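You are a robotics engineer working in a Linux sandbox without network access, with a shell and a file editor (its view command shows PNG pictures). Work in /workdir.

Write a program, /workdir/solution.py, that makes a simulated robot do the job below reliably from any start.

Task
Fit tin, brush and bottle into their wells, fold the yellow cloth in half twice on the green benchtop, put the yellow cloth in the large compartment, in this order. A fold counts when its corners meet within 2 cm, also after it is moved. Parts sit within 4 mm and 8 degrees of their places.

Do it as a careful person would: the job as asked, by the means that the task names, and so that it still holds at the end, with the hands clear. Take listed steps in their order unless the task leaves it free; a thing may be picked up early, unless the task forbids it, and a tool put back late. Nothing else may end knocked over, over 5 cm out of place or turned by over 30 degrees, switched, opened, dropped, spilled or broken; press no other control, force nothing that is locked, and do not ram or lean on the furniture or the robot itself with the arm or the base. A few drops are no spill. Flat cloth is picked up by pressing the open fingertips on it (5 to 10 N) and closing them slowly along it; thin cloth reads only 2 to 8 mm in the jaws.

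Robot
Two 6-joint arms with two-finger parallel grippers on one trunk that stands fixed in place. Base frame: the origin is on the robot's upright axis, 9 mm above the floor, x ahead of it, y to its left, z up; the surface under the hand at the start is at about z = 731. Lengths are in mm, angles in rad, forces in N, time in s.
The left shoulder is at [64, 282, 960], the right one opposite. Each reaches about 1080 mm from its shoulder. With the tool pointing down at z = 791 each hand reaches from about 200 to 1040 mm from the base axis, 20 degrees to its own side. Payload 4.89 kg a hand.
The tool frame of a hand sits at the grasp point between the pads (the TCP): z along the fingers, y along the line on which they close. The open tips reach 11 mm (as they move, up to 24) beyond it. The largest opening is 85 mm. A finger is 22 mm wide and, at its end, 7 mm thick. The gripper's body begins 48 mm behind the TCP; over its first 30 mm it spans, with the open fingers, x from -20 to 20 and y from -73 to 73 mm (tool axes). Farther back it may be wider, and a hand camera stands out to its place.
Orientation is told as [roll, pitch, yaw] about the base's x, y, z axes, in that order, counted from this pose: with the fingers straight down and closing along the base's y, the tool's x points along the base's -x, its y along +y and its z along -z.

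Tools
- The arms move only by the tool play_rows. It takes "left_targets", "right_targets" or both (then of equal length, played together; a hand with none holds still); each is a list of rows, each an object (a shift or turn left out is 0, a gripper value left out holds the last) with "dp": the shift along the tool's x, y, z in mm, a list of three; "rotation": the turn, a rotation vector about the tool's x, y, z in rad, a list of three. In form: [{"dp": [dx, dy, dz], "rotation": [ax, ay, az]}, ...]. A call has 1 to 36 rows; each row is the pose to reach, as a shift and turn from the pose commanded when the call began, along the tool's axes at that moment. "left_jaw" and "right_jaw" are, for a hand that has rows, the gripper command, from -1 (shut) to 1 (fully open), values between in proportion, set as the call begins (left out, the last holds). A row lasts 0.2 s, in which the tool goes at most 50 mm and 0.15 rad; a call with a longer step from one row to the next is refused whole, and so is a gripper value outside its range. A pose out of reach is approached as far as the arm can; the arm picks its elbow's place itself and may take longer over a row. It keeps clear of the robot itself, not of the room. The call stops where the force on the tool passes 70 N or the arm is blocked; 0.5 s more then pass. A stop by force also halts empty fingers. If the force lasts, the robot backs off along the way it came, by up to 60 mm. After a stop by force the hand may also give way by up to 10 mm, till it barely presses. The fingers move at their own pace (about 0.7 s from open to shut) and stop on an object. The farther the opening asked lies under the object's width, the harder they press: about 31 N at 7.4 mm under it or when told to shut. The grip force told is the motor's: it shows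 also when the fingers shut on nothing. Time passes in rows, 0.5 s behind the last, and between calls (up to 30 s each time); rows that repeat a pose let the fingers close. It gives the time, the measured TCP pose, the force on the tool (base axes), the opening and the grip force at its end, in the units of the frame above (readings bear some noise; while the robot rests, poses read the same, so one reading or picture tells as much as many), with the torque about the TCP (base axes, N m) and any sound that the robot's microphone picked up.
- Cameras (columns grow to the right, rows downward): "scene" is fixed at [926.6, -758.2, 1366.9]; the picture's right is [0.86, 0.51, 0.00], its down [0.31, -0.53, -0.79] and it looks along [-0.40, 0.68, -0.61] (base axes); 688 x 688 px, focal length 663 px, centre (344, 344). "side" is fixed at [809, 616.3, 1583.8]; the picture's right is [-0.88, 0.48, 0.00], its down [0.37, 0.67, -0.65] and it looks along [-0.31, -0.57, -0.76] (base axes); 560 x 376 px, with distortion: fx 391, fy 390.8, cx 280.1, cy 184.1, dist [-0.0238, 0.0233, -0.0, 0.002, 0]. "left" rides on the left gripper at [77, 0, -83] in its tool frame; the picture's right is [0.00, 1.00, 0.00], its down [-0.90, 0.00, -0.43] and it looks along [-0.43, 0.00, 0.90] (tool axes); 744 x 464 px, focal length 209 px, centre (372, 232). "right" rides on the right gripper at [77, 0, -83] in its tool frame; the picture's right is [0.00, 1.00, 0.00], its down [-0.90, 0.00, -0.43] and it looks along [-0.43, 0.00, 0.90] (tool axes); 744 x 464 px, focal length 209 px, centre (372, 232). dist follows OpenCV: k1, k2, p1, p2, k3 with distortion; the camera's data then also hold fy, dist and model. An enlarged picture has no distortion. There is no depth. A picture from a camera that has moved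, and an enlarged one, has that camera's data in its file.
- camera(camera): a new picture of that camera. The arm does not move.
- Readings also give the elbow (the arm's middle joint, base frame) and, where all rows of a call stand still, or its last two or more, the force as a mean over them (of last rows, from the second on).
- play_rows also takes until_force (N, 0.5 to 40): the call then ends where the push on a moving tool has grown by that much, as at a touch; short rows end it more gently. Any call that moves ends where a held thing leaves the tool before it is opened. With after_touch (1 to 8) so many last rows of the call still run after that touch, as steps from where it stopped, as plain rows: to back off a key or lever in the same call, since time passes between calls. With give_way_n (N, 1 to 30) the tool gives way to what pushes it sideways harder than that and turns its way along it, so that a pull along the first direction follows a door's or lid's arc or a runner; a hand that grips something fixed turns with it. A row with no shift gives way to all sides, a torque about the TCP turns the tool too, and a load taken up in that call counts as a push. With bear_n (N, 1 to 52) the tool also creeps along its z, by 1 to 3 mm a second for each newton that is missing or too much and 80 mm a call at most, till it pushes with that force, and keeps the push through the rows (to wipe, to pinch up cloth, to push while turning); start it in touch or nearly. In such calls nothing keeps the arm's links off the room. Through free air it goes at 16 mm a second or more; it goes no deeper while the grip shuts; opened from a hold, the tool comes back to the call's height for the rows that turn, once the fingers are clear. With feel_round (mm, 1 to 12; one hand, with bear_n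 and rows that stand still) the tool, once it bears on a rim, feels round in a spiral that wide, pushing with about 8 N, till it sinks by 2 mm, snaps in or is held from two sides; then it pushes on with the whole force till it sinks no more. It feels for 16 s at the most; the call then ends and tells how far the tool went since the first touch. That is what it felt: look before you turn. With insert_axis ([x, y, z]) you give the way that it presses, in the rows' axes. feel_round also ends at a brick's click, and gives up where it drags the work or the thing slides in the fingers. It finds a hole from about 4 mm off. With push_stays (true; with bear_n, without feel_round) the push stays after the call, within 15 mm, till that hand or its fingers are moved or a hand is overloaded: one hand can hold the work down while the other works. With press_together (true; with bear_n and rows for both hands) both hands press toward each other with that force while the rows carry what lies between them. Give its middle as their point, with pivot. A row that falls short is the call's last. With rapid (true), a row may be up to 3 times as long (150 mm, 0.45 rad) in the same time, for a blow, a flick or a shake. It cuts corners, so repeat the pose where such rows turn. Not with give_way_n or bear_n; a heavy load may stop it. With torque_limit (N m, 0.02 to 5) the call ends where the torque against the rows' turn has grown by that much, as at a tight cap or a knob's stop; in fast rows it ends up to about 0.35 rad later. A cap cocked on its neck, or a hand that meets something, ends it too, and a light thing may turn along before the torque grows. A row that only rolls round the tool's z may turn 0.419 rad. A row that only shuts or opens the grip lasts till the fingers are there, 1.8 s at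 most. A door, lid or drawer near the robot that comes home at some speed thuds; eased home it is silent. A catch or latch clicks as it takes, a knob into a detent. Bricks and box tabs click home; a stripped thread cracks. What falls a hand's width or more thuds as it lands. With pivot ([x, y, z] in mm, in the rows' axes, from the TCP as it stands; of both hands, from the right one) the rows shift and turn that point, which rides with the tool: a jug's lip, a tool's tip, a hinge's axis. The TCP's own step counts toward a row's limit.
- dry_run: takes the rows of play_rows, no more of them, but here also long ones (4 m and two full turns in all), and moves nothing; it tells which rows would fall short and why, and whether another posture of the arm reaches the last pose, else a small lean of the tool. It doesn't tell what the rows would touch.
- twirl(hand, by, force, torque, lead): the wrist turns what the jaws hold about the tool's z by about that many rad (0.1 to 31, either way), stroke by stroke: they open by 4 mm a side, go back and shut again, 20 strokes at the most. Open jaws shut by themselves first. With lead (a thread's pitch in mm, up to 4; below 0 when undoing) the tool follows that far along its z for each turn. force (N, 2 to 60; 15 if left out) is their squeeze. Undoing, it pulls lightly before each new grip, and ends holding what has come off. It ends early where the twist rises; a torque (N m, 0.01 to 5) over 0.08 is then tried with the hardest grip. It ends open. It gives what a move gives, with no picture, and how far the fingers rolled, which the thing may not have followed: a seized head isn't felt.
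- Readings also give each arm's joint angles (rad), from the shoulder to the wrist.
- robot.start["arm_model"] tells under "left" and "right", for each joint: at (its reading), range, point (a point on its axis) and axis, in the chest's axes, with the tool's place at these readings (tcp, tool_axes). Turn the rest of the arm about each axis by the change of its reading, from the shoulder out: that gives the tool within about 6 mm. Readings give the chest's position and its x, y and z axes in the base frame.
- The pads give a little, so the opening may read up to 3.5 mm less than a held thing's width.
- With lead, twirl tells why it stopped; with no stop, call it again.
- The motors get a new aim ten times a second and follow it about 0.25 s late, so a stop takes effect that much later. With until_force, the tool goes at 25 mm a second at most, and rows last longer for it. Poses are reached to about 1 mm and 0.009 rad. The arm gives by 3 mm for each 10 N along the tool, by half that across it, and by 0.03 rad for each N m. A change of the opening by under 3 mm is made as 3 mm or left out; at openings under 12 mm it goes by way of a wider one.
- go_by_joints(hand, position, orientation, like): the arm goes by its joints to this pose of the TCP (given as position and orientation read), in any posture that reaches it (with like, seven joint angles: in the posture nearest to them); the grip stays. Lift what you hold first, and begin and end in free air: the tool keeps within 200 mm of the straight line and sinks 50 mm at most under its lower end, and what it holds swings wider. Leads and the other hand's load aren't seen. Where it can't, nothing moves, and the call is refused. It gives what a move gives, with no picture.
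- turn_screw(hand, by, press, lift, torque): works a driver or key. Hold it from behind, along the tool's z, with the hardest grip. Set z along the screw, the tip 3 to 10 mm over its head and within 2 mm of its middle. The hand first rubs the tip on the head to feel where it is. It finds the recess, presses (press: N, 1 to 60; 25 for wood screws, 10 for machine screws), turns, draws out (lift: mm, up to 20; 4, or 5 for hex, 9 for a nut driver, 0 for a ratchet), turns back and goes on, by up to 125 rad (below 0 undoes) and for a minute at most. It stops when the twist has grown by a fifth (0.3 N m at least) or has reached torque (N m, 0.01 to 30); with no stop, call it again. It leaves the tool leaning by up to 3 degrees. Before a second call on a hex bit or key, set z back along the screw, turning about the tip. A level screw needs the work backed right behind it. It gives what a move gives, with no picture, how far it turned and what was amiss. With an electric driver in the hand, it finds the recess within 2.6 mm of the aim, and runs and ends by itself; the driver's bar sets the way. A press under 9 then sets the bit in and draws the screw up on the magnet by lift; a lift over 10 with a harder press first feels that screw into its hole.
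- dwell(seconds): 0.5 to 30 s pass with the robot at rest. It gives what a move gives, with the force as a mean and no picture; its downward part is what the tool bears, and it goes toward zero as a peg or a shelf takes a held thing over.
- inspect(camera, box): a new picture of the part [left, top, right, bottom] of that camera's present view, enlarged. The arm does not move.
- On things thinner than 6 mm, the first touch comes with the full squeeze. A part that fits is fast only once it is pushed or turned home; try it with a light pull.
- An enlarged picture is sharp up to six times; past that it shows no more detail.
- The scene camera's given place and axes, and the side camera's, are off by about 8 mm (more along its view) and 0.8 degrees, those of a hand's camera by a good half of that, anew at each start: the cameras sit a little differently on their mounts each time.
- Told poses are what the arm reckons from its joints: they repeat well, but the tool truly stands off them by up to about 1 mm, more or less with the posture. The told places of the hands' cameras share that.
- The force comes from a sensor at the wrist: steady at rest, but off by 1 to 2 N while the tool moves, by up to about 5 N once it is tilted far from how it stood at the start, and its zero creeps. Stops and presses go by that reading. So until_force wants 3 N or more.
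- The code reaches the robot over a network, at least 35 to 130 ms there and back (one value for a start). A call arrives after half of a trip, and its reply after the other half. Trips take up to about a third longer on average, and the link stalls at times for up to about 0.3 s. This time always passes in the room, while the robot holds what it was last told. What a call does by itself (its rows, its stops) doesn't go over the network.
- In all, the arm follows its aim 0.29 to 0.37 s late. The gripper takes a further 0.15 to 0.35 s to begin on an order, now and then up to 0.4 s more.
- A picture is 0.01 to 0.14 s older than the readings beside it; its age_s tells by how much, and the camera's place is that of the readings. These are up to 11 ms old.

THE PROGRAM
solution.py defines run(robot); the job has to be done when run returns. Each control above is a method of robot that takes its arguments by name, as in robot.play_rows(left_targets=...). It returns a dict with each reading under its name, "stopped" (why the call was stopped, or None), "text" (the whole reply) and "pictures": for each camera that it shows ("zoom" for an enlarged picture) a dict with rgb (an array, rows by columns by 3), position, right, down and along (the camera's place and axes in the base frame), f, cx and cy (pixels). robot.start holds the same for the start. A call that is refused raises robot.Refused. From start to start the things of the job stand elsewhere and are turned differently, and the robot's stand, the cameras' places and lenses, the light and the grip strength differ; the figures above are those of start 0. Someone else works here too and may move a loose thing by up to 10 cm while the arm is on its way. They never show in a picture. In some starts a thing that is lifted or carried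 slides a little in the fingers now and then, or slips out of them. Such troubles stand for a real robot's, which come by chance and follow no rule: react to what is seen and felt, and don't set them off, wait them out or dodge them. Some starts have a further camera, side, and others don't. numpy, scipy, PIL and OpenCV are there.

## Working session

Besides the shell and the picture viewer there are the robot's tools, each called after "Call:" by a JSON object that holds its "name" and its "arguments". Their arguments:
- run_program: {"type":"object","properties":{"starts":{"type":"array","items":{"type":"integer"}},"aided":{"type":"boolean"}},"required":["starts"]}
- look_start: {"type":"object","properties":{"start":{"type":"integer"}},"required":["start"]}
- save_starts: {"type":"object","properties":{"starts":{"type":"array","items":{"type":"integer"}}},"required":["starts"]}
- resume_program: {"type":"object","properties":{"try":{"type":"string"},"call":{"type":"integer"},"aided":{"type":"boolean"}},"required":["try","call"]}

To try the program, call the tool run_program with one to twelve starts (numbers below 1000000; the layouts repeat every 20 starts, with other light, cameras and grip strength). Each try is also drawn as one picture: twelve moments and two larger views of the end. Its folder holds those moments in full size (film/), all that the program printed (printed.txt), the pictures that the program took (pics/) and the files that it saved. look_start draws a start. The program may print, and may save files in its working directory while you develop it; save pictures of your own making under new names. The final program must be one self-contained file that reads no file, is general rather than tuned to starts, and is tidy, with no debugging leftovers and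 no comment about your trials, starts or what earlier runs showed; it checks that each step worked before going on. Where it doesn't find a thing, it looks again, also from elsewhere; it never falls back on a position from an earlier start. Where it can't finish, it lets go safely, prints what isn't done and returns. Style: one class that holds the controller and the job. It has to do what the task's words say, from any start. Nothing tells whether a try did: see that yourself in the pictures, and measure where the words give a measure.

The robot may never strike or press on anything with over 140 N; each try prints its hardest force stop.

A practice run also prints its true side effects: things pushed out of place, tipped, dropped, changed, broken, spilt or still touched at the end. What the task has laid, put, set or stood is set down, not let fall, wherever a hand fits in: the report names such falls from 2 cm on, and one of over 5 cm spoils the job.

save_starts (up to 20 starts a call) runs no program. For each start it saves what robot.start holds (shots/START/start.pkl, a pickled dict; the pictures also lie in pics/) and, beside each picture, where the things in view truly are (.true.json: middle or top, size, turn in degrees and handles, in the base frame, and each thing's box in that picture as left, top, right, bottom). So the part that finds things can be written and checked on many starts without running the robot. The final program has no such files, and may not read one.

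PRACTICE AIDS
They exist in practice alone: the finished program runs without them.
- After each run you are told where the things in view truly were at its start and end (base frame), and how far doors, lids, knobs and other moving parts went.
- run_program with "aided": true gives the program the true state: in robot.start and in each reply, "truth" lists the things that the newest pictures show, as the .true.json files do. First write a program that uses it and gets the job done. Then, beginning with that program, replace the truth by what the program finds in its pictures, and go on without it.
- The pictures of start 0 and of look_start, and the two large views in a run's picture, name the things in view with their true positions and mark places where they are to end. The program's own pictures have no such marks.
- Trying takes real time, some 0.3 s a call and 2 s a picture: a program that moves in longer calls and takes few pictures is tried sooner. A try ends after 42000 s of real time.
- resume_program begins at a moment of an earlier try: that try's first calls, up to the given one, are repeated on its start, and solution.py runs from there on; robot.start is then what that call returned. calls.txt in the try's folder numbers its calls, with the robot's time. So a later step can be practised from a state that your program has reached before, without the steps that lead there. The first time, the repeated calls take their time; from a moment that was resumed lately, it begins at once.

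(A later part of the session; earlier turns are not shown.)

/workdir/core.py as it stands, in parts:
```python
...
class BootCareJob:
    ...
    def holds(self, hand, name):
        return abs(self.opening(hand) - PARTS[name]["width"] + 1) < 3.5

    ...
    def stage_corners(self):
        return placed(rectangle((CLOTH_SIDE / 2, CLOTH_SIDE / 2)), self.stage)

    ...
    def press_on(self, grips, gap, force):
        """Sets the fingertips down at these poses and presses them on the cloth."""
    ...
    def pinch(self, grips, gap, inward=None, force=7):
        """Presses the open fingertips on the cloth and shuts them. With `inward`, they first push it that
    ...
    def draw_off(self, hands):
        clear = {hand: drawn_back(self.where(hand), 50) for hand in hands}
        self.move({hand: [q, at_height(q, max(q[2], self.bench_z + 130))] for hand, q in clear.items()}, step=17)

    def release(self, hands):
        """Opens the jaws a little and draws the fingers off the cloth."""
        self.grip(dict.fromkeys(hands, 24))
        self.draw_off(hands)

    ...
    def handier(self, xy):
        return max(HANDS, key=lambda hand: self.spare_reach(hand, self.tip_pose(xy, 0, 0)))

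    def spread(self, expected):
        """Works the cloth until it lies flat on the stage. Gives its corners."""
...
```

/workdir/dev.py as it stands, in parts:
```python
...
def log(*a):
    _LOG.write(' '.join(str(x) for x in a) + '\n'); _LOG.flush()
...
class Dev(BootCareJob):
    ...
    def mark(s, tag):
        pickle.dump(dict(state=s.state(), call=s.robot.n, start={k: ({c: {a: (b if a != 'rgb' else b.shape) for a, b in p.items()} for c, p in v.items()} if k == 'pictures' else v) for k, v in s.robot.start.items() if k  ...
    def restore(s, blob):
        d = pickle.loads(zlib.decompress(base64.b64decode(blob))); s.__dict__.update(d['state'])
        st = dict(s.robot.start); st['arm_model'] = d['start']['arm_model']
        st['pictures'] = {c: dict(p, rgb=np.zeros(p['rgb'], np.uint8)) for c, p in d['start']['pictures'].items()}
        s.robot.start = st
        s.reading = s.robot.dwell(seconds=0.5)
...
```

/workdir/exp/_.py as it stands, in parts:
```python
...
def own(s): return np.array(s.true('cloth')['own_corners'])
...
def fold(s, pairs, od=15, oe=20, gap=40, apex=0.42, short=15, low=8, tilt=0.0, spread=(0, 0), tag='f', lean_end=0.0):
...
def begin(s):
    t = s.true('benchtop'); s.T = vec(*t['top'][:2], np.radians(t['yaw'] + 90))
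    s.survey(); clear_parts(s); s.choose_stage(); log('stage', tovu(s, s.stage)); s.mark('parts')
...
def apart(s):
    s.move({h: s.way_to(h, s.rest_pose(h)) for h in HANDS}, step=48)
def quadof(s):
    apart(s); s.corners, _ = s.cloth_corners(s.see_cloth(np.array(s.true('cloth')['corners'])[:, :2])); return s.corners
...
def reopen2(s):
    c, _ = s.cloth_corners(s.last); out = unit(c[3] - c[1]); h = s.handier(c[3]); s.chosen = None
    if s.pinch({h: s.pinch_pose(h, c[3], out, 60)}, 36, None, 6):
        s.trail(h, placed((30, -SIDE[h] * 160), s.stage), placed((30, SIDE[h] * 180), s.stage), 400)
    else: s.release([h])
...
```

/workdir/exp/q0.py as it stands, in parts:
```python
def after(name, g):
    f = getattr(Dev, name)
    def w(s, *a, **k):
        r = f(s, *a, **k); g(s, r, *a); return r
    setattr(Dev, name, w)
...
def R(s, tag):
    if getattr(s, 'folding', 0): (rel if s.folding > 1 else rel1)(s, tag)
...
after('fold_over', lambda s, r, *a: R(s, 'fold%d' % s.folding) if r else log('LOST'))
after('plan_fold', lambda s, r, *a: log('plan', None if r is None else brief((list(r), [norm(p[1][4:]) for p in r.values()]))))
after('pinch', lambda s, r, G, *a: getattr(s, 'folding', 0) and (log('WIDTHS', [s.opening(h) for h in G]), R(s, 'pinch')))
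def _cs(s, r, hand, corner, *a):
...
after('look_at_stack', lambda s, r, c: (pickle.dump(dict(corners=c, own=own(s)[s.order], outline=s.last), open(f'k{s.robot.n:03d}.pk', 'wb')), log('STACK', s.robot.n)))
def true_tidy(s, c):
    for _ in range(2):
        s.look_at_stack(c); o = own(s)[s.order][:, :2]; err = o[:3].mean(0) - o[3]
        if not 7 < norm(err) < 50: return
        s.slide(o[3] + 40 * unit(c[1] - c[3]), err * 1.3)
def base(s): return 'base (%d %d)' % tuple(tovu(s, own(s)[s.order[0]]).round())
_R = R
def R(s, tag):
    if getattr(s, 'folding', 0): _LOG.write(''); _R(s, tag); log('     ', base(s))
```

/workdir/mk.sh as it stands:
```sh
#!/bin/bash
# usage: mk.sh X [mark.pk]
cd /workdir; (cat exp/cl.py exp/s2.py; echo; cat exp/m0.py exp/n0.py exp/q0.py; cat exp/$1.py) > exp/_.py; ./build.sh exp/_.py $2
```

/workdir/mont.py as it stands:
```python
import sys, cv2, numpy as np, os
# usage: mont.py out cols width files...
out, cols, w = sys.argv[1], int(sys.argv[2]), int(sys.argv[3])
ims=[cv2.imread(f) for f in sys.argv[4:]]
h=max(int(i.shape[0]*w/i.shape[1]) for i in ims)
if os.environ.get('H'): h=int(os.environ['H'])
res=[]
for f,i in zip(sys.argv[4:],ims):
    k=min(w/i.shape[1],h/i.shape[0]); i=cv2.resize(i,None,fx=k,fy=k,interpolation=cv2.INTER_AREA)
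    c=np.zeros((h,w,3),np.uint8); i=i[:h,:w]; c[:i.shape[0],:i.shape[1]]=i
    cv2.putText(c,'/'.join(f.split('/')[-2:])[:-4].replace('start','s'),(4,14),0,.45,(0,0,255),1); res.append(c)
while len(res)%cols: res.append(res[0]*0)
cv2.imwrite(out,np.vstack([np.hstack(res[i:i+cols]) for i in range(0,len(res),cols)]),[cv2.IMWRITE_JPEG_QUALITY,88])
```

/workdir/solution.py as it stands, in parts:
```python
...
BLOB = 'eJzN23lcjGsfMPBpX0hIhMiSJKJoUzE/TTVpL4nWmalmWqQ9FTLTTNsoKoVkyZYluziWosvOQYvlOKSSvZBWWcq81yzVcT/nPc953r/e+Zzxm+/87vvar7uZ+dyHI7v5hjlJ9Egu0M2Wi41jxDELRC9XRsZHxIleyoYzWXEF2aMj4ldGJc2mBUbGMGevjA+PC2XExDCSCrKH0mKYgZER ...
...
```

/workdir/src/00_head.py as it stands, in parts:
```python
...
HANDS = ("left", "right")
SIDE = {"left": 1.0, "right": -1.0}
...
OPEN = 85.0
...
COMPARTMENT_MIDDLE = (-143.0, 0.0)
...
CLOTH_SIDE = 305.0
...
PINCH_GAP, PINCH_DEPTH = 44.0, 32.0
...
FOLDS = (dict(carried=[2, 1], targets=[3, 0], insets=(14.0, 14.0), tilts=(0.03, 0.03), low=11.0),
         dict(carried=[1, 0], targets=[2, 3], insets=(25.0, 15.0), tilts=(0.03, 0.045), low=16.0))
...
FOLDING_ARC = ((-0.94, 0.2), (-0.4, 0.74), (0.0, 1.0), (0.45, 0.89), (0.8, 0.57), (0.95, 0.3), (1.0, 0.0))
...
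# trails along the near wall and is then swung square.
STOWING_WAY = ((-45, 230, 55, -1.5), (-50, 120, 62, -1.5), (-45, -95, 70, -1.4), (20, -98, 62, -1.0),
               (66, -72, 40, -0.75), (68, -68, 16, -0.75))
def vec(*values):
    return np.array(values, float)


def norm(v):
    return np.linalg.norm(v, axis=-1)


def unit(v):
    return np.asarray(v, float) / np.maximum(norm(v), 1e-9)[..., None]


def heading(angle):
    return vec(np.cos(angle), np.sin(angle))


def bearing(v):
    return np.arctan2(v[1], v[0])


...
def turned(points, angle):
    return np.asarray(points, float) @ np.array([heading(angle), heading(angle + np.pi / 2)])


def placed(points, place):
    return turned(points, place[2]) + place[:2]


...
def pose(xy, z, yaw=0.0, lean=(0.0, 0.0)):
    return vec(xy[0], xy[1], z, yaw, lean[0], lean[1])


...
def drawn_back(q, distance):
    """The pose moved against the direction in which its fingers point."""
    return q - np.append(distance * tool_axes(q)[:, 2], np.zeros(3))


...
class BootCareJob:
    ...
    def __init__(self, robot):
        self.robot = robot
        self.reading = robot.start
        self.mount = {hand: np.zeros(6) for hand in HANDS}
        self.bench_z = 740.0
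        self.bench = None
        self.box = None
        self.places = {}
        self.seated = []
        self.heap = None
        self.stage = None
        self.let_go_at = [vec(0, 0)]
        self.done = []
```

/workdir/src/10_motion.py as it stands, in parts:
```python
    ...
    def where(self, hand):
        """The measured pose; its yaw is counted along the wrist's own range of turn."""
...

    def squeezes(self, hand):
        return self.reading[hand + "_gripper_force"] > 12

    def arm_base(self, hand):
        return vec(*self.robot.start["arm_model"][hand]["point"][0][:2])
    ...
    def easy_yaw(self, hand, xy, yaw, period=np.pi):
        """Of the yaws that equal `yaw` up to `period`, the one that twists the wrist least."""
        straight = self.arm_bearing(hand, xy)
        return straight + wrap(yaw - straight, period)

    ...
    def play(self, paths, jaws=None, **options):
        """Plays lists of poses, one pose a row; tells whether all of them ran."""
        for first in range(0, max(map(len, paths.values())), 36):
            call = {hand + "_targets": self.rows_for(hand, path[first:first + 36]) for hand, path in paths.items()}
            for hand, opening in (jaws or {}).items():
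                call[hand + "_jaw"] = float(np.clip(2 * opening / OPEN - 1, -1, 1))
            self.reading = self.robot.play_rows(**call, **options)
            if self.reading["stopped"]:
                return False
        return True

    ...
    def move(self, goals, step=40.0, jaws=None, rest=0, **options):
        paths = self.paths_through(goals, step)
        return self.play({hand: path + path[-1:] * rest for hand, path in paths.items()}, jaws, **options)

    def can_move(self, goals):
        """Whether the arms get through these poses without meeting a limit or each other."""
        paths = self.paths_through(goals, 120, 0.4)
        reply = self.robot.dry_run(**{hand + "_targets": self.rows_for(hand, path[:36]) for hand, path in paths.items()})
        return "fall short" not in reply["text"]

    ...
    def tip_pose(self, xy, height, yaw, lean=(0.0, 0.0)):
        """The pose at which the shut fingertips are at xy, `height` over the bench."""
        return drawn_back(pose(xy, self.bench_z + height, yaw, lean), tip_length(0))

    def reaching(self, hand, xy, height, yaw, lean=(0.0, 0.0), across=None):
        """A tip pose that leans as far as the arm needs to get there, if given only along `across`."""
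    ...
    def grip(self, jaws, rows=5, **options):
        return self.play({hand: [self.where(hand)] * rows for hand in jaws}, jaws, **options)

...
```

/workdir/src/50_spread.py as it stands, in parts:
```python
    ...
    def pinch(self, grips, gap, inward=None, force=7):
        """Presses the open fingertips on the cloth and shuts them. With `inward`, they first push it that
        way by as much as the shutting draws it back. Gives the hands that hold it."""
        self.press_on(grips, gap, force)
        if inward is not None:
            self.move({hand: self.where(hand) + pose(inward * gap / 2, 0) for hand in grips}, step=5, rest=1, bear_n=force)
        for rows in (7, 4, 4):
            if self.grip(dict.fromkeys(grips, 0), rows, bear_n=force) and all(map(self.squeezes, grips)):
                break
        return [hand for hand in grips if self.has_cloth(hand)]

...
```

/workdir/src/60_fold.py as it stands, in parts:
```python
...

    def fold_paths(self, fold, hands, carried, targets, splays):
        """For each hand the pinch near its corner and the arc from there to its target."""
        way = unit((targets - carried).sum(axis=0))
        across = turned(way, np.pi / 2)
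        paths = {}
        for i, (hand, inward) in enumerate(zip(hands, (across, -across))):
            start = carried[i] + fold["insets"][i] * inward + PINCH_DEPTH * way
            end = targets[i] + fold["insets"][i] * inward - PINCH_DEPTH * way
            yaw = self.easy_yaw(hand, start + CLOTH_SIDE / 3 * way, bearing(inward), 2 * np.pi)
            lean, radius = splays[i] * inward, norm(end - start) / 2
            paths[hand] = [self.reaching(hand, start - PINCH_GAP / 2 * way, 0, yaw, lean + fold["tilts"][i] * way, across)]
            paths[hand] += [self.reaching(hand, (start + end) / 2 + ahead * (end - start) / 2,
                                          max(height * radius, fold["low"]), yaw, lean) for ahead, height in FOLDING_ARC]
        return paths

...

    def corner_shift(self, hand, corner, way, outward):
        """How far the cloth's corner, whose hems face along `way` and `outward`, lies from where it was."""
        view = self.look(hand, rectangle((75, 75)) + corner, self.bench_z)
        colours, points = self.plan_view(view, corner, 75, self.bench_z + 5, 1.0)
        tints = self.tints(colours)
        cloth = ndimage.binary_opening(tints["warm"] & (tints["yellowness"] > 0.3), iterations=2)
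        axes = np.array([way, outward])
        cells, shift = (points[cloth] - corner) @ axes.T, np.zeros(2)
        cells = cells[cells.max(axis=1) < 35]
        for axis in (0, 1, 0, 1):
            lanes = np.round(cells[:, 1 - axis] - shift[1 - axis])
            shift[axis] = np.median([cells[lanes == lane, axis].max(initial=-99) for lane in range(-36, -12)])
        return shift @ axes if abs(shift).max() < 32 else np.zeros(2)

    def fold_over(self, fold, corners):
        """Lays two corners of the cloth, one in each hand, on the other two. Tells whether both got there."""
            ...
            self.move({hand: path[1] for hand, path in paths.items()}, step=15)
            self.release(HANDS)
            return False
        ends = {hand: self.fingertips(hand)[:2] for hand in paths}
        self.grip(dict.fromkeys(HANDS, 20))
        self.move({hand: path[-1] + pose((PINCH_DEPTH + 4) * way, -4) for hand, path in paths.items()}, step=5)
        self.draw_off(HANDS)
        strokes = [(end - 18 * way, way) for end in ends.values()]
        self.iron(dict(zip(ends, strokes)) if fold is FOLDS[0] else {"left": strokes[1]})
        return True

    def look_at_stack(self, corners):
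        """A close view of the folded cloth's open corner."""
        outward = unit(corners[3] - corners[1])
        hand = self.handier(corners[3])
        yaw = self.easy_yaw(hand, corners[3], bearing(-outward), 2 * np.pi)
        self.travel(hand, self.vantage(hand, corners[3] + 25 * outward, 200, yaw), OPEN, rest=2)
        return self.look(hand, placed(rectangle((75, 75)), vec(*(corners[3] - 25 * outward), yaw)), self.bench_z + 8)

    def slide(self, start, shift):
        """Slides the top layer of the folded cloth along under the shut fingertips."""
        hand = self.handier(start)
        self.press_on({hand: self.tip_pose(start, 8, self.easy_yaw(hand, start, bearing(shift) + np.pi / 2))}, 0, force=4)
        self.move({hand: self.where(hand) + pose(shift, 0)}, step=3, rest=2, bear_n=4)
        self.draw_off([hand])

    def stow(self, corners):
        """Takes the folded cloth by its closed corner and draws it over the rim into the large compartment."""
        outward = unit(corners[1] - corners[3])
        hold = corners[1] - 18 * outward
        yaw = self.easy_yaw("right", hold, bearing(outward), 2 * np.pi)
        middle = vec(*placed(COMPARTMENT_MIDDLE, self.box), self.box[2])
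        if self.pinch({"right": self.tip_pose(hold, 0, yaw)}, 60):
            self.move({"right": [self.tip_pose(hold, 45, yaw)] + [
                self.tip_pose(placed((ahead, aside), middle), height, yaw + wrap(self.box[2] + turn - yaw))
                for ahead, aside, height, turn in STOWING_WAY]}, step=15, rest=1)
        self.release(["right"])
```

```bash
cd /workdir && grep -v "^MARK\|pinch:" runs/050_start0/log.txt | cut -c1-200 | sed -z 's/\n      base/ base/g'
```

```text
OFFS flat (4 -1 z7) (-2 -4 z0) (8 7 z9) (6 6 z11)
plan ((left, right), (0.00, 0.00))
WIDTHS [2.3, 2.3]
REL pinch (0 0 10) (270 -23 13) (277 -18 1) (0 0 7) base (-297 200)
  shift left [8.5 8.9] true [8.5 1.4] moved [ 8.7 10.4]
  shift right [6.3 7.5] true [ 5.  12.4] moved [2.6 8.8]
REL down (0 0 10) (35 -4 23) (34 -8 10) (0 0 5) base (-298 199)
REL released (0 0 7) (53 -8 17) (29 -3 5) (0 0 1) base (-323 209)
  iron
REL fold1 (0 0 5) (0 -26 21) (-4 2 23) (0 0 0) base (-325 209)
SEE [34 809s] (-322 -93 22) (-325 183 20) (-325 209 4) (-318 -96 0) open 0.46 quad [313. 140. 316. 137.] stray 12 [3. 5. 4. 7.] [23, 31, 277, 280, 303, 305]
plan ((left, right), (0.32, 0.08))
WIDTHS [9.2, 2.9]
REL pinch (0 0 6) (42 -19 24) (-2 -264 21) (18 -277 1) xy 277 3d 277 base (-325 211)
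  shift left [1.6 2.5] true [-141.4   -8.6] moved [0.1 2. ]
  shift right [-3.1  2.2] true [-4.4 -4.3] moved [0.1 2. ]
REL down (0 0 0) (15 -19 6) (2 -2 21) (9 -28 14) xy 29 3d 32 base (-323 213)
REL released (0 0 0) (11 -21 9) (-12 9 0) (4 -7 25) xy 37 3d 38 base (-323 233)
  iron
REL fold2 (0 0 2) (10 -22 10) (-6 8 0) (0 -5 19) xy 34 3d 35 base (-323 235)
SEE [74 885s] (-329 243 0) (-313 213 9) (-323 235 1) (-323 230 18) open 0.25 quad [154. 143. 162. 165.] stray 16 [ 1.  1. 16.  2.] [11, 18, 21, 24, 25, 36]
STACK 77
SEE [81 905s] (-329 243 0) (-313 213 9) (-323 235 1) (-323 230 18) open 0.25 quad [154. 143. 162. 165.] stray 16 [ 1.  0. 16.  1.] [11, 18, 21, 24, 25, 36]
WIDTHS [2.9]
REL pinch (0 0 3) (8 -25 11) (-7 5 0) (1 -12 21) xy 33 3d 35 base (-315 233)
REL stowed (0 0 9) (19 -19 18) (-18 10 4) (15 -9 27) xy 47 3d 49 base (-255 -287)
SEE [95 947s] (-272 -276 3) (-235 -306 17) (-254 -286 8) (-239 -296 26) open 0.24 quad [173. 137. 136. 170.] stray 10 [ 6. -2.  6. 10.] [14, 22, 25, 28, 45, 49]
STACK 97
  slide [-20.   8.]
REL slid (0 0 10) (16 -19 16) (-11 10 4) (13 -10 27) xy 39 3d 41 base (-269 -281)
STACK 104
  slide [-15.   9.]
REL slid (0 0 9) (13 -23 17) (-10 5 4) (3 -12 32) xy 36 3d 38 base (-280 -280)
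END 980.9 real 682.5858197212219 cpu 1.770151851
```

```bash
cd /workdir && R=runs/050_start0; ls $R | tr '\n' ' '; grep "pinch:" $R/log.txt | cut -c1-220; H=300 python3 mont.py view/m.jpg 4 400 $R/t00*.png $R/v01[3-5].png $R/v034.png $R/v074.png $R/v095.png $R/v104.png
```

```text
calls.txt film film.png k077.pk k097.pk k104.pk log.txt mark_boxed0.pk mark_flat0.pk mark_once0.pk mark_twice0.pk o034.pk o074.pk o081.pk o095.pk pics printed.txt solution.py t008.png t009.png t048.png t049.png t086.png v013.pkl v013.png v014.pkl v014.png v033.pkl v033.png v034.pkl v034.png v053.pkl v053.png v054.pkl v054.png v073.pkl v073.png v074.pkl v074.png v077.pkl v077.png v080.pkl v080.png v081.pkl v081.png v094.pkl v094.png v095.pkl v095.png v097.pkl v097.png v104.pkl v104.png [8 762s] pinch: (-37 -120 0) (-26 177 12) (-296 200 9) (-314 -102 6) open 0.92 top 14.799999999999955 | l(-27 174 1) w2.3 F[-1  0  7] r(-36 -104 1) w2.3 F[ 0 -1  7]
[48 832s] pinch: (-327 -53 20) (-283 192 23) (-325 211 5) (-307 -65 0) open 0.43 top 23.799999999999955 | l(-201 -64 4) w9.2 F[-1  2  7] r(-301 -64 3) w2.9 F[ 1 -1  7]
[86 923s] pinch: (-321 237 0) (-306 207 10) (-314 232 2) (-313 220 20) open 0.22 top 35.799999999999955 | l(-358 742 254) w85.1 F[0 0 0] r(-201 98 1) w2.9 F[ 0 -1  8]
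```

View /workdir/view/m.jpg

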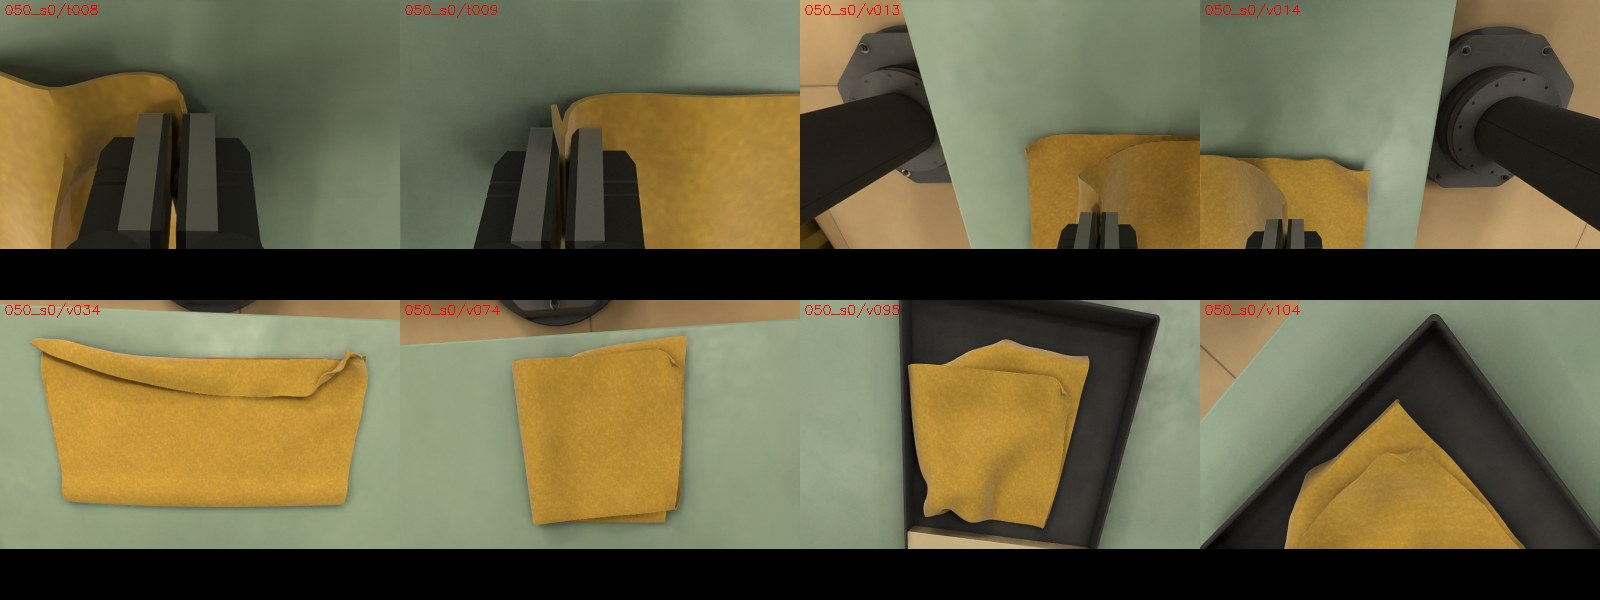

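```bash
cd /workdir && python3 - <<'E'
p='src/60_fold.py'; t=open(p).read()
a=t.index('            end = targets[i]'); b=t.index('    def corner_shift')
t=t[:a]+'''            end = targets[i] + fold["insets"][i] * inward + (fold["beyond"] - PINCH_DEPTH) * way
            yaw = self.easy_yaw(hand, start + CLOTH_SIDE / 3 * way, bearing(inward), 2 * np.pi)
            lean, radius = splays[i] * inward, norm(end - start) / 2
            paths[hand] = [self.reaching(hand, start - PINCH_GAP / 2 * way, 0, yaw, lean + fold["tilts"][i] * way, across)]
            paths[hand] += [self.reaching(hand, (start + end) / 2 + ahead * (end - start) / 2 - fold["stretch"] * inward,
                                          max(height * radius, fold["low"]), yaw, lean - max(ahead, 0) * last_lean * way)
                            for ahead, height in fold["arc"]]
        return paths

    def plan_fold(self, fold, carried, targets):
        """Paths along which the two arms get past each other, with the hands as upright as can be."""
        splays = (0.0,) if fold["carried"][0] == 2 else (0.3, 0.4, 0.5, 0.6)
        for last_lean in np.arange(fold["lean"], -0.01, -0.2):
            for splay in splays:
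                for share in (0.8, 0.4):
                    for hands in (HANDS, HANDS[::-1]):
                        leans = (splay * share, splay * (1 - share)), last_lean
                        tight = self.fold_paths(fold, hands, carried, targets + 3 * unit(targets[::-1] - targets), *leans)
                        approaches = self.approaches({hand: path[0] for hand, path in tight.items()})
                        push = pose(40 * unit(targets[0] - carried[0]), 0)
                        if self.can_move({hand: approaches[hand] + path + [drawn_back(path[-1] + push, 50)]
                                          for hand, path in tight.items()}):
                            return self.fold_paths(fold, hands, carried, targets, *leans)
        return None

'''+t[b:]
t=t.replace('targets, splays):','targets, splays, last_lean):')
t=t.replace('if fold is FOLDS[0]','if fold["carried"][0] == 2')
t=t.replace('''    def stow(''','''    def pull(self, pin, way, distance):
        """One fingertip pins the lower layers beside the top one while the closing jaws draw that along."""
        hand, across = self.handier(pin), turned(way, np.pi / 2)
        self.press_on({hand: self.reaching(hand, pin - 35 * way, 4, self.easy_yaw(hand, pin, bearing(across)),
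                                           -0.02 * way, across)}, 70, force=6)
        steps = int(distance / 6) + 1
        for opening in np.linspace(70, 70 - distance, steps + 1)[1:]:
            self.move({hand: self.where(hand) + pose(way * distance / steps / 2, 0)}, jaws={hand: opening}, rest=2, bear_n=6)
        self.draw_off([hand])

    def stow(''')
open(p,'w').write(t)
p='src/00_head.py'; t=open(p).read()
a=t.index('STOWING_WAY ='); b=t.index('\n\n\ndef vec')
t=t[:a]+'''STOWING_WAY = ((-50, 230, 55, -1.5), (-55, 120, 62, -1.5), (-52, -82, 68, -1.4), (10, -85, 60, -1.0),
               (55, -61, 40, -0.75), (57, -57, 16, -0.75))'''+t[b:]
open(p,'w').write(t)
p='exp/q0.py'; t=open(p).read()
t=t.replace("fold is FOLDS[0]","fold['carried'][0] == 2")
t=t.replace("[norm(p[1][4:]) for p in r.values()]","[norm(p[1][4:]) for p in r.values()], norm(r['left'][-1][4:] - r['left'][1][4:])")
a=t.index('def true_tidy'); b=t.index('def base')
t=t[:a]+'''def true_tidy(s, c, boxed=False):
    for _ in range(2):
        s.look_at_stack(c); o = own(s)[s.order][:, :2]; err = o[:3].mean(0) - o[3]; way = unit(c[3] - c[0])
        edge = (o[:3] @ way).max(); short = edge - o[3] @ way
        if not boxed and 14 < short < 50:
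            s.pull(o[3] + (short - 9) * way + 25 * unit(c[2] - c[3]), way, short); c = quadof(s)
        elif boxed and 8 < norm(err) < 50 and not _: s.slide(o[3] + 40 * unit(c[1] - c[3]), err * 1.2); c = quadof(s)
        else: break
    return c
after('pull', lambda s, r, *a: R(s, 'pulled'))
ARCS = dict(A=((-0.94, 0.2), (-0.4, 0.71), (0, 0.84), (0.4, 0.63), (0.75, 0.32), (0.88, 0.2), (1, 0)), B=FOLDING_ARC,
            C=((-0.94, 0.2), (-0.4, 0.74), (0, 0.98), (0.45, 0.78), (0.8, 0.38), (0.92, 0.2), (1, 0)))
def variant(i, n):
    arc, lean, stretch = 'ABC'[n % 3], 0.6 * (n // 3 % 2), 3 * (n // 6 % 2)
    log('VARIANT', f'{arc}{lean}/{stretch}'); return dict(FOLDS[i], arc=ARCS[arc], lean=lean, stretch=stretch * (1 - i / 2), beyond=3 * i)
'''+t[b:]
open(p,'w').write(t)
E
cat > exp/q1.py <<'E'
@guarded
def run(s):
    s.restore(BLOB) if 'BLOB' in globals() else begin(s)
    expected = s.heap
    for cycle in range(7):
        s.folding = 0; s.k = 0
        c = s.corners = s.spread(expected) if cycle or 'BLOB' not in globals() else s.corners
        s.mark(f'flat{cycle}')
        s.fold_over(variant(0, START + 5 * cycle + 11), c); c = quadof(s); o = own(s)[s.order]
        if abs(norm(c[0] - c[1]) - 160) < 20 and norm((o[::2] - o[1::2])[:, :2]).max() < 18:
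            s.mark(f'once{cycle}'); s.fold_over(variant(1, START + 7 * cycle + 5), c); c = quadof(s); s.mark(f'twice{cycle}')
            if abs(norm(c - np.roll(c, 1, 0)) - 160).max() < 30:
                c = true_tidy(s, c); s.stow(c); c = quadof(s); true_tidy(s, c, True); s.mark(f'boxed{cycle}')
        if s.reading['time'] > 1700 or 'BLOB' in globals(): break
        s.folding = 0; s.picks = ''; reopen2(s); expected = s.stage_corners()
E
cat > sh.sh <<'E'
grep -v "^MARK\|pinch:" runs/$1/log.txt | cut -c1-200 | sed -z 's/\n      base/ base/g'
E
./mk.sh q1 runs/020_start0/mark_flat.pk
```

```text
(no output)
```

Call:
{"name": "resume_program", "arguments": {"try": "020_start0", "call": 259, "aided": true}}

```text
start 0: the program ran to its end; ended at 962 s after 133 calls; force stops 0; side effects: none; picture: runs/051_start0/film.png
truly, at the start (base frame, mm): red balm tin middle [557.0, 405.0, 743.0], turned 30.0 degrees; boot brush middle [581.0, 296.0, 745.0], turned 75.0 degrees; small oil bottle middle [532.0, 163.0, 764.0], turned -27.0 degrees; yellow cloth middle [764.0, 230.0, 752.0], its own corners [[713.0, 371.0, 736.0], [737.0, 219.0, 731.0], [889.0, 146.0, 731.0], [675.0, 188.0, 731.0]], 28% lying open; green benchtop top [816.0, -4.0, 731.0], turned -86.0 degrees; large compartment top [644.0, -351.0, 735.0], turned -86.0 degrees; black care box middle [684.0, -348.0, 746.0], turned -86.0 degrees
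truly, at the end (base frame, mm): red balm tin middle [557.0, 405.0, 743.0], turned 30.0 degrees; boot brush middle [476.0, 543.0, 745.0], turned 35.0 degrees; small oil bottle middle [576.0, 549.0, 764.0], turned 20.0 degrees; yellow cloth middle [625.0, -354.0, 744.0], its own corners [[553.0, -276.0, 742.0], [551.0, -281.0, 739.0], [547.0, -277.0, 738.0], [551.0, -296.0, 753.0]], 22% lying open; green benchtop top [816.0, -4.0, 731.0], turned -86.0 degrees; large compartment top [644.0, -351.0, 735.0], turned -86.0 degrees; black care box middle [684.0, -348.0, 746.0], turned -86.0 degrees
```

```bash
cd /workdir && sh sh.sh 051_start0
```

```text
VARIANT C0.6/3
OFFS flat (4 -1 z7) (-2 -4 z0) (8 7 z9) (6 6 z11)
plan ((left, right), (0.00, 0.00), 0.60)
WIDTHS [2.3, 2.3]
REL pinch (0 0 10) (280 -17 13) (279 -12 1) (0 0 7) base (-306 194)
  shift left [-0.9  3.5] true [-1.  -4.9] moved [-0.7  4.1]
  shift right [5.8 0.5] true [3.5 5.5] moved [1.1 1.9]
REL down (0 0 10) (40 3 20) (32 -11 12) (0 0 8) base (-321 189)
REL released (0 0 7) (10 -1 14) (9 2 22) (0 0 2) base (-352 195)
  iron
REL fold1 (0 0 7) (5 -3 13) (9 1 20) (0 0 2) base (-353 196)
SEE [34 813s] (-336 -108 19) (-348 192 12) (-353 196 6) (-345 -110 1) open 0.51 quad [315. 152. 313. 154.] stray 6 [1. 3. 3. 6.] [8, 20, 302, 303, 306, 306]
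VARIANT C0.6/0
plan ((left, right), (0.32, 0.08), 0.20)
WIDTHS [9.5, 2.9]
REL pinch (0 0 7) (5 -3 13) (4 -281 21) (18 -281 2) xy 281 3d 281 base (-354 200)
  shift left [1.1 4.7] true [-150.6   -8.9] moved [-0.7  4.1]
  shift right [-2.5  2.7] true [-1.2 -1.8] moved [-0.7  4.1]
REL down (0 0 5) (10 -7 16) (-5 -24 34) (8 -29 15) xy 29 3d 37 base (-354 202)
REL released (0 0 4) (0 -1 5) (1 9 9) (3 -5 22) xy 14 3d 19 base (-354 203)
  iron
REL fold2 (0 0 5) (2 0 6) (3 8 4) (1 -2 21) xy 10 3d 19 base (-353 208)
SEE [104 893s] (-350 215 3) (-351 208 5) (-353 208 4) (-352 206 20) open 0.27 quad [159. 157. 157. 154.] stray 3 [0. 2. 2. 3.] [2, 8, 8, 15, 16, 20]
STACK 107
WIDTHS [4.0]
REL pinch (0 0 4) (2 0 5) (2 7 5) (1 -9 21) xy 16 3d 22 base (-348 202)
REL stowed (0 0 7) (7 -6 10) (7 -2 11) (6 -25 24) xy 26 3d 31 base (-293 -270)
SEE [120 936s] (-285 -272 10) (-285 -276 9) (-292 -270 6) (-286 -295 23) open 0.21 quad [177. 130. 114. 162.] stray 20 [ 5. -9.  7.  7.] [4, 8, 10, 24, 26, 31]
STACK 122
  slide [-2. 27.]
REL slid (0 0 7) (4 -4 8) (6 1 11) (3 -19 22) xy 20 3d 24 base (-287 -254)
SEE [131 959s] (-281 -252 10) (-283 -257 7) (-287 -253 6) (-284 -272 21) open 0.22 quad [174. 137. 120. 164.] stray 18 [ 3. -7.  3. 10.] [6, 6, 7, 21, 23, 25]
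STACK 133
END 962.2 real 679.0591604709625 cpu 1.97749841
```

```bash
cd /workdir && R=runs/051_start0; H=320 python3 mont.py view/m.jpg 3 500 $R/v034.png $R/v104.png $R/t11*.png $R/v120.png $R/v131.png $R/v133.png
```

```text
(no output)
```

View /workdir/view/m.jpg

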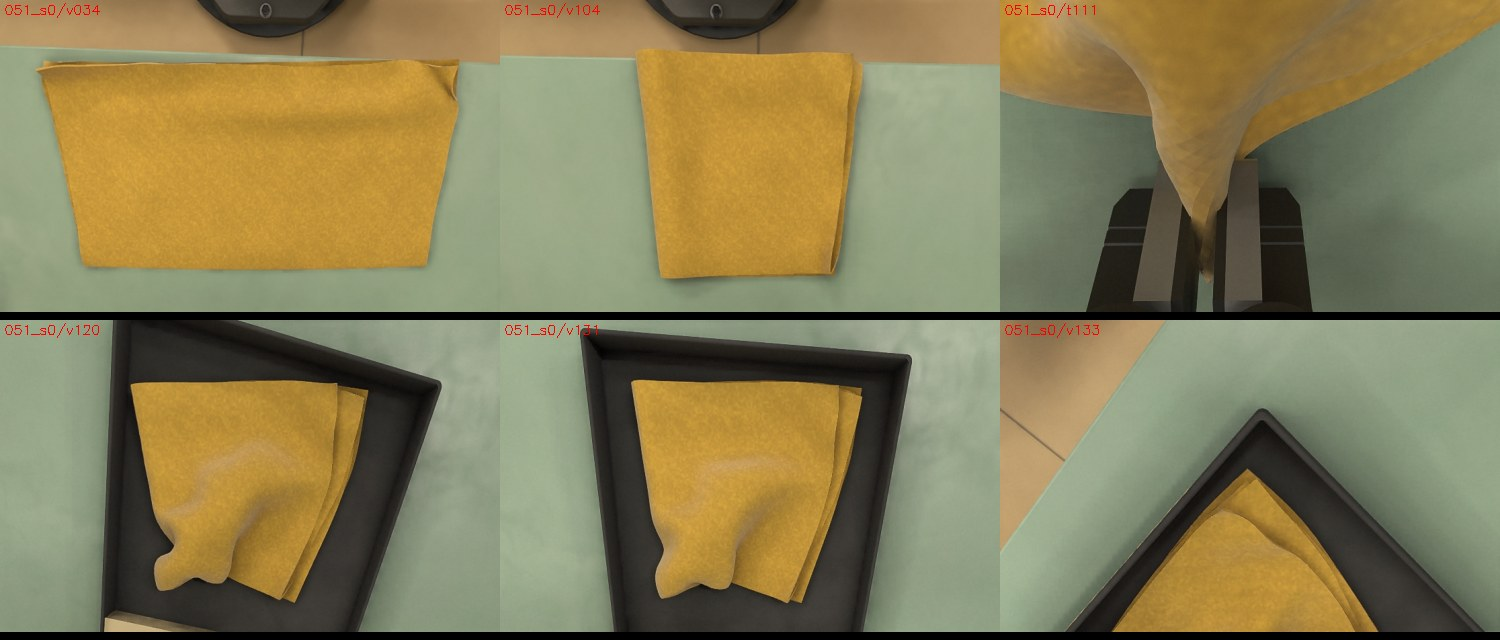

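```bash
cd /workdir && python3 - <<'E'
p='src/60_fold.py'; t=open(p).read()
t=t.replace('max(height * radius, fold["low"])','max(height * radius, fold["low"] + 13 * last_lean)')
t=t.replace('def stow(self, corners):','def stow(self, corners, inset=18, gap=60):').replace('corners[1] - 18 * outward','corners[1] - inset * outward').replace('self.tip_pose(hold, 0, yaw)}, 60)','self.tip_pose(hold, 0, yaw)}, gap)')
open(p,'w').write(t)
p='src/00_head.py'; t=open(p).read()
a=t.index('STOWING_WAY ='); b=t.index('\n\n\ndef vec')
t=t[:a]+'''STOWING_WAY = ((-45, 230, 55, -1.5), (-48, 120, 62, -1.5), (-45, -68, 62, -1.4), (10, -72, 50, -1.0),
               (56, -62, 30, -0.75), (70, -70, 14, -0.75))'''+t[b:]
open(p,'w').write(t)
E
cat >> exp/q0.py <<'E'
def stow_two(s, c):
    out = unit(c[1] - c[3]); holds = dict(right=c[1] - 15 * out, left=c[3] + 18 * out); half = norm(holds['right'] - holds['left']) / 2
    M = vec(*placed(COMPARTMENT_MIDDLE, s.box), s.box[2]); apart(s)
    def at(h, xy, z, a): return s.reaching(h, xy - SIDE[h] * half * heading(a), z, a + (h == 'right') * np.pi, across=None if z else heading(a))
    m, a = (holds['right'] + holds['left']) / 2, bearing(out); G = {h: at(h, m, 0, a) for h in HANDS}
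    way = {h: [at(h, m, 25, a)] + [at(h, placed((v, u), M), z, M[2] + t) for v, u, z, t in ((10, 260, 55, -1.5), (0, 40, 58, -1.5), (0, 0, 54, -1.1), (0, 0, 45, -0.785), (0, 0, 13, -0.785))] for h in HANDS}
    if not s.can_move({h: s.approaches(G)[h] + way[h] for h in HANDS}): log('NO TWO'); return s.stow(c)
    if len(s.pinch(G, 60)) == 2:
        s.move({h: p[0] for h, p in way.items()}, step=6, rest=2)
        if not s.move({h: p[1:] for h, p in way.items()}, step=15, rest=1): log('LOST')
    R(s, 'laid'); s.release(HANDS); R(s, 'stowed')
def stow_variant(s, c, n):
    log('VARIANT', 'S%d' % (n % 3)); (lambda: stow_two(s, c), lambda: s.stow(c), lambda: s.stow(c, 11, 46))[n % 3]()
E
sed -i 's/s.stow(c); c = quadof/stow_variant(s, c, START + START \/\/ 3 + cycle); c = quadof/' exp/q1.py
./mk.sh q1 runs/020_start0/mark_flat.pk
```

```text
(no output)
```

Call:
{"name": "resume_program", "arguments": {"try": "020_start0", "call": 259, "aided": true}}

```text
start 0: the program ran to its end; ended at 989 s after 139 calls; force stops 0; side effects: none; picture: runs/052_start0/film.png
truly, at the start (base frame, mm): red balm tin middle [557.0, 405.0, 743.0], turned 30.0 degrees; boot brush middle [581.0, 296.0, 745.0], turned 75.0 degrees; small oil bottle middle [532.0, 163.0, 764.0], turned -27.0 degrees; yellow cloth middle [764.0, 230.0, 752.0], its own corners [[713.0, 371.0, 736.0], [737.0, 219.0, 731.0], [889.0, 146.0, 731.0], [675.0, 188.0, 731.0]], 28% lying open; green benchtop top [816.0, -4.0, 731.0], turned -86.0 degrees; large compartment top [644.0, -351.0, 735.0], turned -86.0 degrees; black care box middle [684.0, -348.0, 746.0], turned -86.0 degrees
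truly, at the end (base frame, mm): red balm tin middle [557.0, 405.0, 743.0], turned 30.0 degrees; boot brush middle [476.0, 543.0, 745.0], turned 35.0 degrees; small oil bottle middle [576.0, 549.0, 764.0], turned 20.0 degrees; yellow cloth middle [564.0, 115.0, 737.0], its own corners [[484.0, 198.0, 739.0], [489.0, 192.0, 731.0], [499.0, 185.0, 732.0], [497.0, 185.0, 750.0]], 26% lying open; green benchtop top [816.0, -4.0, 731.0], turned -86.0 degrees; large compartment top [644.0, -351.0, 735.0], turned -86.0 degrees
```

```bash
cd /workdir && sh sh.sh 052_start0 | grep -v "shift\|STACK"
```

```text
VARIANT C0.6/3
OFFS flat (4 -1 z7) (-2 -4 z0) (8 7 z9) (6 6 z11)
plan ((left, right), (0.00, 0.00), 0.60)
WIDTHS [2.3, 2.3]
REL pinch (0 0 10) (270 -23 13) (277 -18 1) (0 0 7) base (-297 200)
REL down (0 0 10) (25 -2 28) (33 -12 18) (0 0 8) base (-297 199)
REL released (0 0 7) (-5 -5 11) (-4 2 23) (0 0 2) base (-300 203)
  iron
REL fold1 (0 0 4) (-14 -3 7) (-7 3 18) (0 0 0) base (-303 206)
SEE [34 810s] (-323 -98 17) (-317 202 6) (-303 205 3) (-316 -102 0) open 0.48 quad [313. 151. 316. 151.] stray 6 [-1. -0.  2.  3.] [15, 20, 302, 305, 305, 308]
VARIANT C0.6/0
plan ((left, right), (0.32, 0.08), 0.20)
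WIDTHS [5.6, 2.9]
REL pinch (0 0 5) (-14 -3 7) (-18 -267 30) (0 -268 1) xy 268 3d 269 base (-304 196)
REL down (0 0 2) (-12 -5 12) (-11 -23 45) (7 -31 16) xy 31 3d 50 base (-305 199)
REL released (0 0 2) (-15 -3 3) (-11 15 8) (7 -4 21) xy 26 3d 29 base (-305 199)
  iron
REL fold2 (0 0 1) (-17 1 0) (-11 17 3) (-5 4 17) xy 20 3d 21 base (-303 206)
SEE [104 889s] (-314 222 2) (-320 206 0) (-303 205 0) (-308 210 16) open 0.26 quad [163. 158. 160. 156.] stray 5 [ 5.  3. -1.  4.] [17, 17, 17, 20, 20, 21]
VARIANT S0
WIDTHS [4.3, 3.2]
REL pinch (0 0 1) (-9 9 5) (-13 14 18) (-3 3 21) xy 19 3d 25 base (-300 206)
REL laid (0 0 1) (-9 9 5) (-13 14 18) (-3 3 21) xy 19 3d 25 base (-300 206)
REL stowed (0 0 2) (-7 8 0) (-13 13 11) (1 -1 23) xy 19 3d 25 base (-302 210)
SEE [123 942s] (-315 222 10) (-309 217 0) (-302 209 1) (-301 208 22) open 0.25 quad [165. 150. 154. 150.] stray 10 [10.  2.  2. -3.] [11, 13, 21, 21, 23, 26]
  slide [-9.  9.]
REL slid (0 0 1) (-9 8 0) (-14 14 8) (-2 0 19) xy 19 3d 21 base (-303 211)
SEE [136 979s] (-317 224 7) (-312 218 0) (-303 210 0) (-305 210 18) open 0.26 quad [168. 146. 154. 156.] stray 12 [ 9.  2.  4. -1.] [11, 12, 18, 21, 21, 22]
END 989.1 real 680.7042810916901 cpu 2.043944141
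```

```bash
cd /workdir && grep "pinch:\|STACK\|STOP\|TEXT" runs/052_start0/log.txt | cut -c1-220; sed -n 366,380p runs/052_start0/calls.txt; grep -n "def has_cloth" -A3 solution.py; grep -n "def pinch" solution.py
```

```text
[8 762s] pinch: (-37 -120 0) (-26 177 12) (-296 200 9) (-314 -102 6) open 0.92 top 14.799999999999955 | l(-27 174 1) w2.3 F[-1  0  7] r(-36 -104 1) w2.3 F[ 0 -1  7]
[78 836s] pinch: (-321 -71 29) (-318 192 6) (-304 195 4) (-303 -71 0) open 0.44 top 30.799999999999955 | l(-195 -76 4) w5.6 F[1 2 8] r(-305 -70 2) w2.9 F[2 0 6]
STACK 107
[115 926s] pinch: (-313 220 17) (-309 215 4) (-300 206 0) (-303 209 20) open 0.22 top 33.799999999999955 | l(-303 209 0) w4.3 F[-1  0  7] r(-178 62 0) w3.2 F[ 0 -2  6]
STACK 126
STACK 139
366 899.5 s inspect
367 904.5 s play_rows
368 904.5 s dry_run
369 911.8 s play_rows
370 913.9 s play_rows
371 915.9 s play_rows
372 922.8 s play_rows
373 924.3 s play_rows
374 925.8 s play_rows
375 925.8 s inspect
376 925.9 s inspect
377 928.5 s play_rows
378 930.6 s play_rows
379 936.9 s play_rows
380 942.2 s play_rows
922:    def has_cloth(self, hand):
923-        return 1.0 < self.opening(hand) < 30 and self.squeezes(hand)
924-
925-    def draw_off(self, hands):
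890:    def pinch_pose(self, hand, point, outward, inset, away_from=None):
911:    def pinch(self, grips, gap, inward=None, force=7):
1329:def pinch(s, grips, gap=40, force=7, steps=(0,), drop=100):
```

```bash
cd /workdir && python3 - <<'E'
p='src/50_spread.py'; t=open(p).read()
t=t.replace('''        for rows in (7, 4, 4):
            if self.grip(dict.fromkeys(grips, 0), rows, bear_n=force) and all(map(self.squeezes, grips)):
                break
''','''        if not self.grip(dict.fromkeys(grips, 0), rows=7, bear_n=force):
            self.grip(dict.fromkeys(grips, 0), bear_n=force)
''')
t=t.replace('''1.0 < self.opening(hand) < 30 and self.squeezes(hand)''','self.asked[hand] == 0 and 1.0 < self.opening(hand) < 30')
open(p,'w').write(t)
p='src/10_motion.py'; t=open(p).read()
t=t.replace('''    def squeezes(self, hand):
        return self.reading[hand + "_gripper_force"] > 12

''','')
t=t.replace('''        for first in range(0, max(map''','''        self.asked.update(jaws or {})
        for first in range(0, max(map''')
open(p,'w').write(t)
p='src/00_head.py'; t=open(p).read()
t=t.replace('''        self.mount =''','''        self.asked = dict.fromkeys(HANDS, OPEN)
        self.mount =''')
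open(p,'w').write(t)
p='exp/q0.py'; t=open(p).read()
t=t.replace("log('WIDTHS', [s.opening(h) for h in G])","log('WIDTHS', [s.opening(h) for h in G], [s.reading[h + '_gripper_force'] for h in G])")
open(p,'w').write(t)
E
./mk.sh q1
```

```text
(no output)
```

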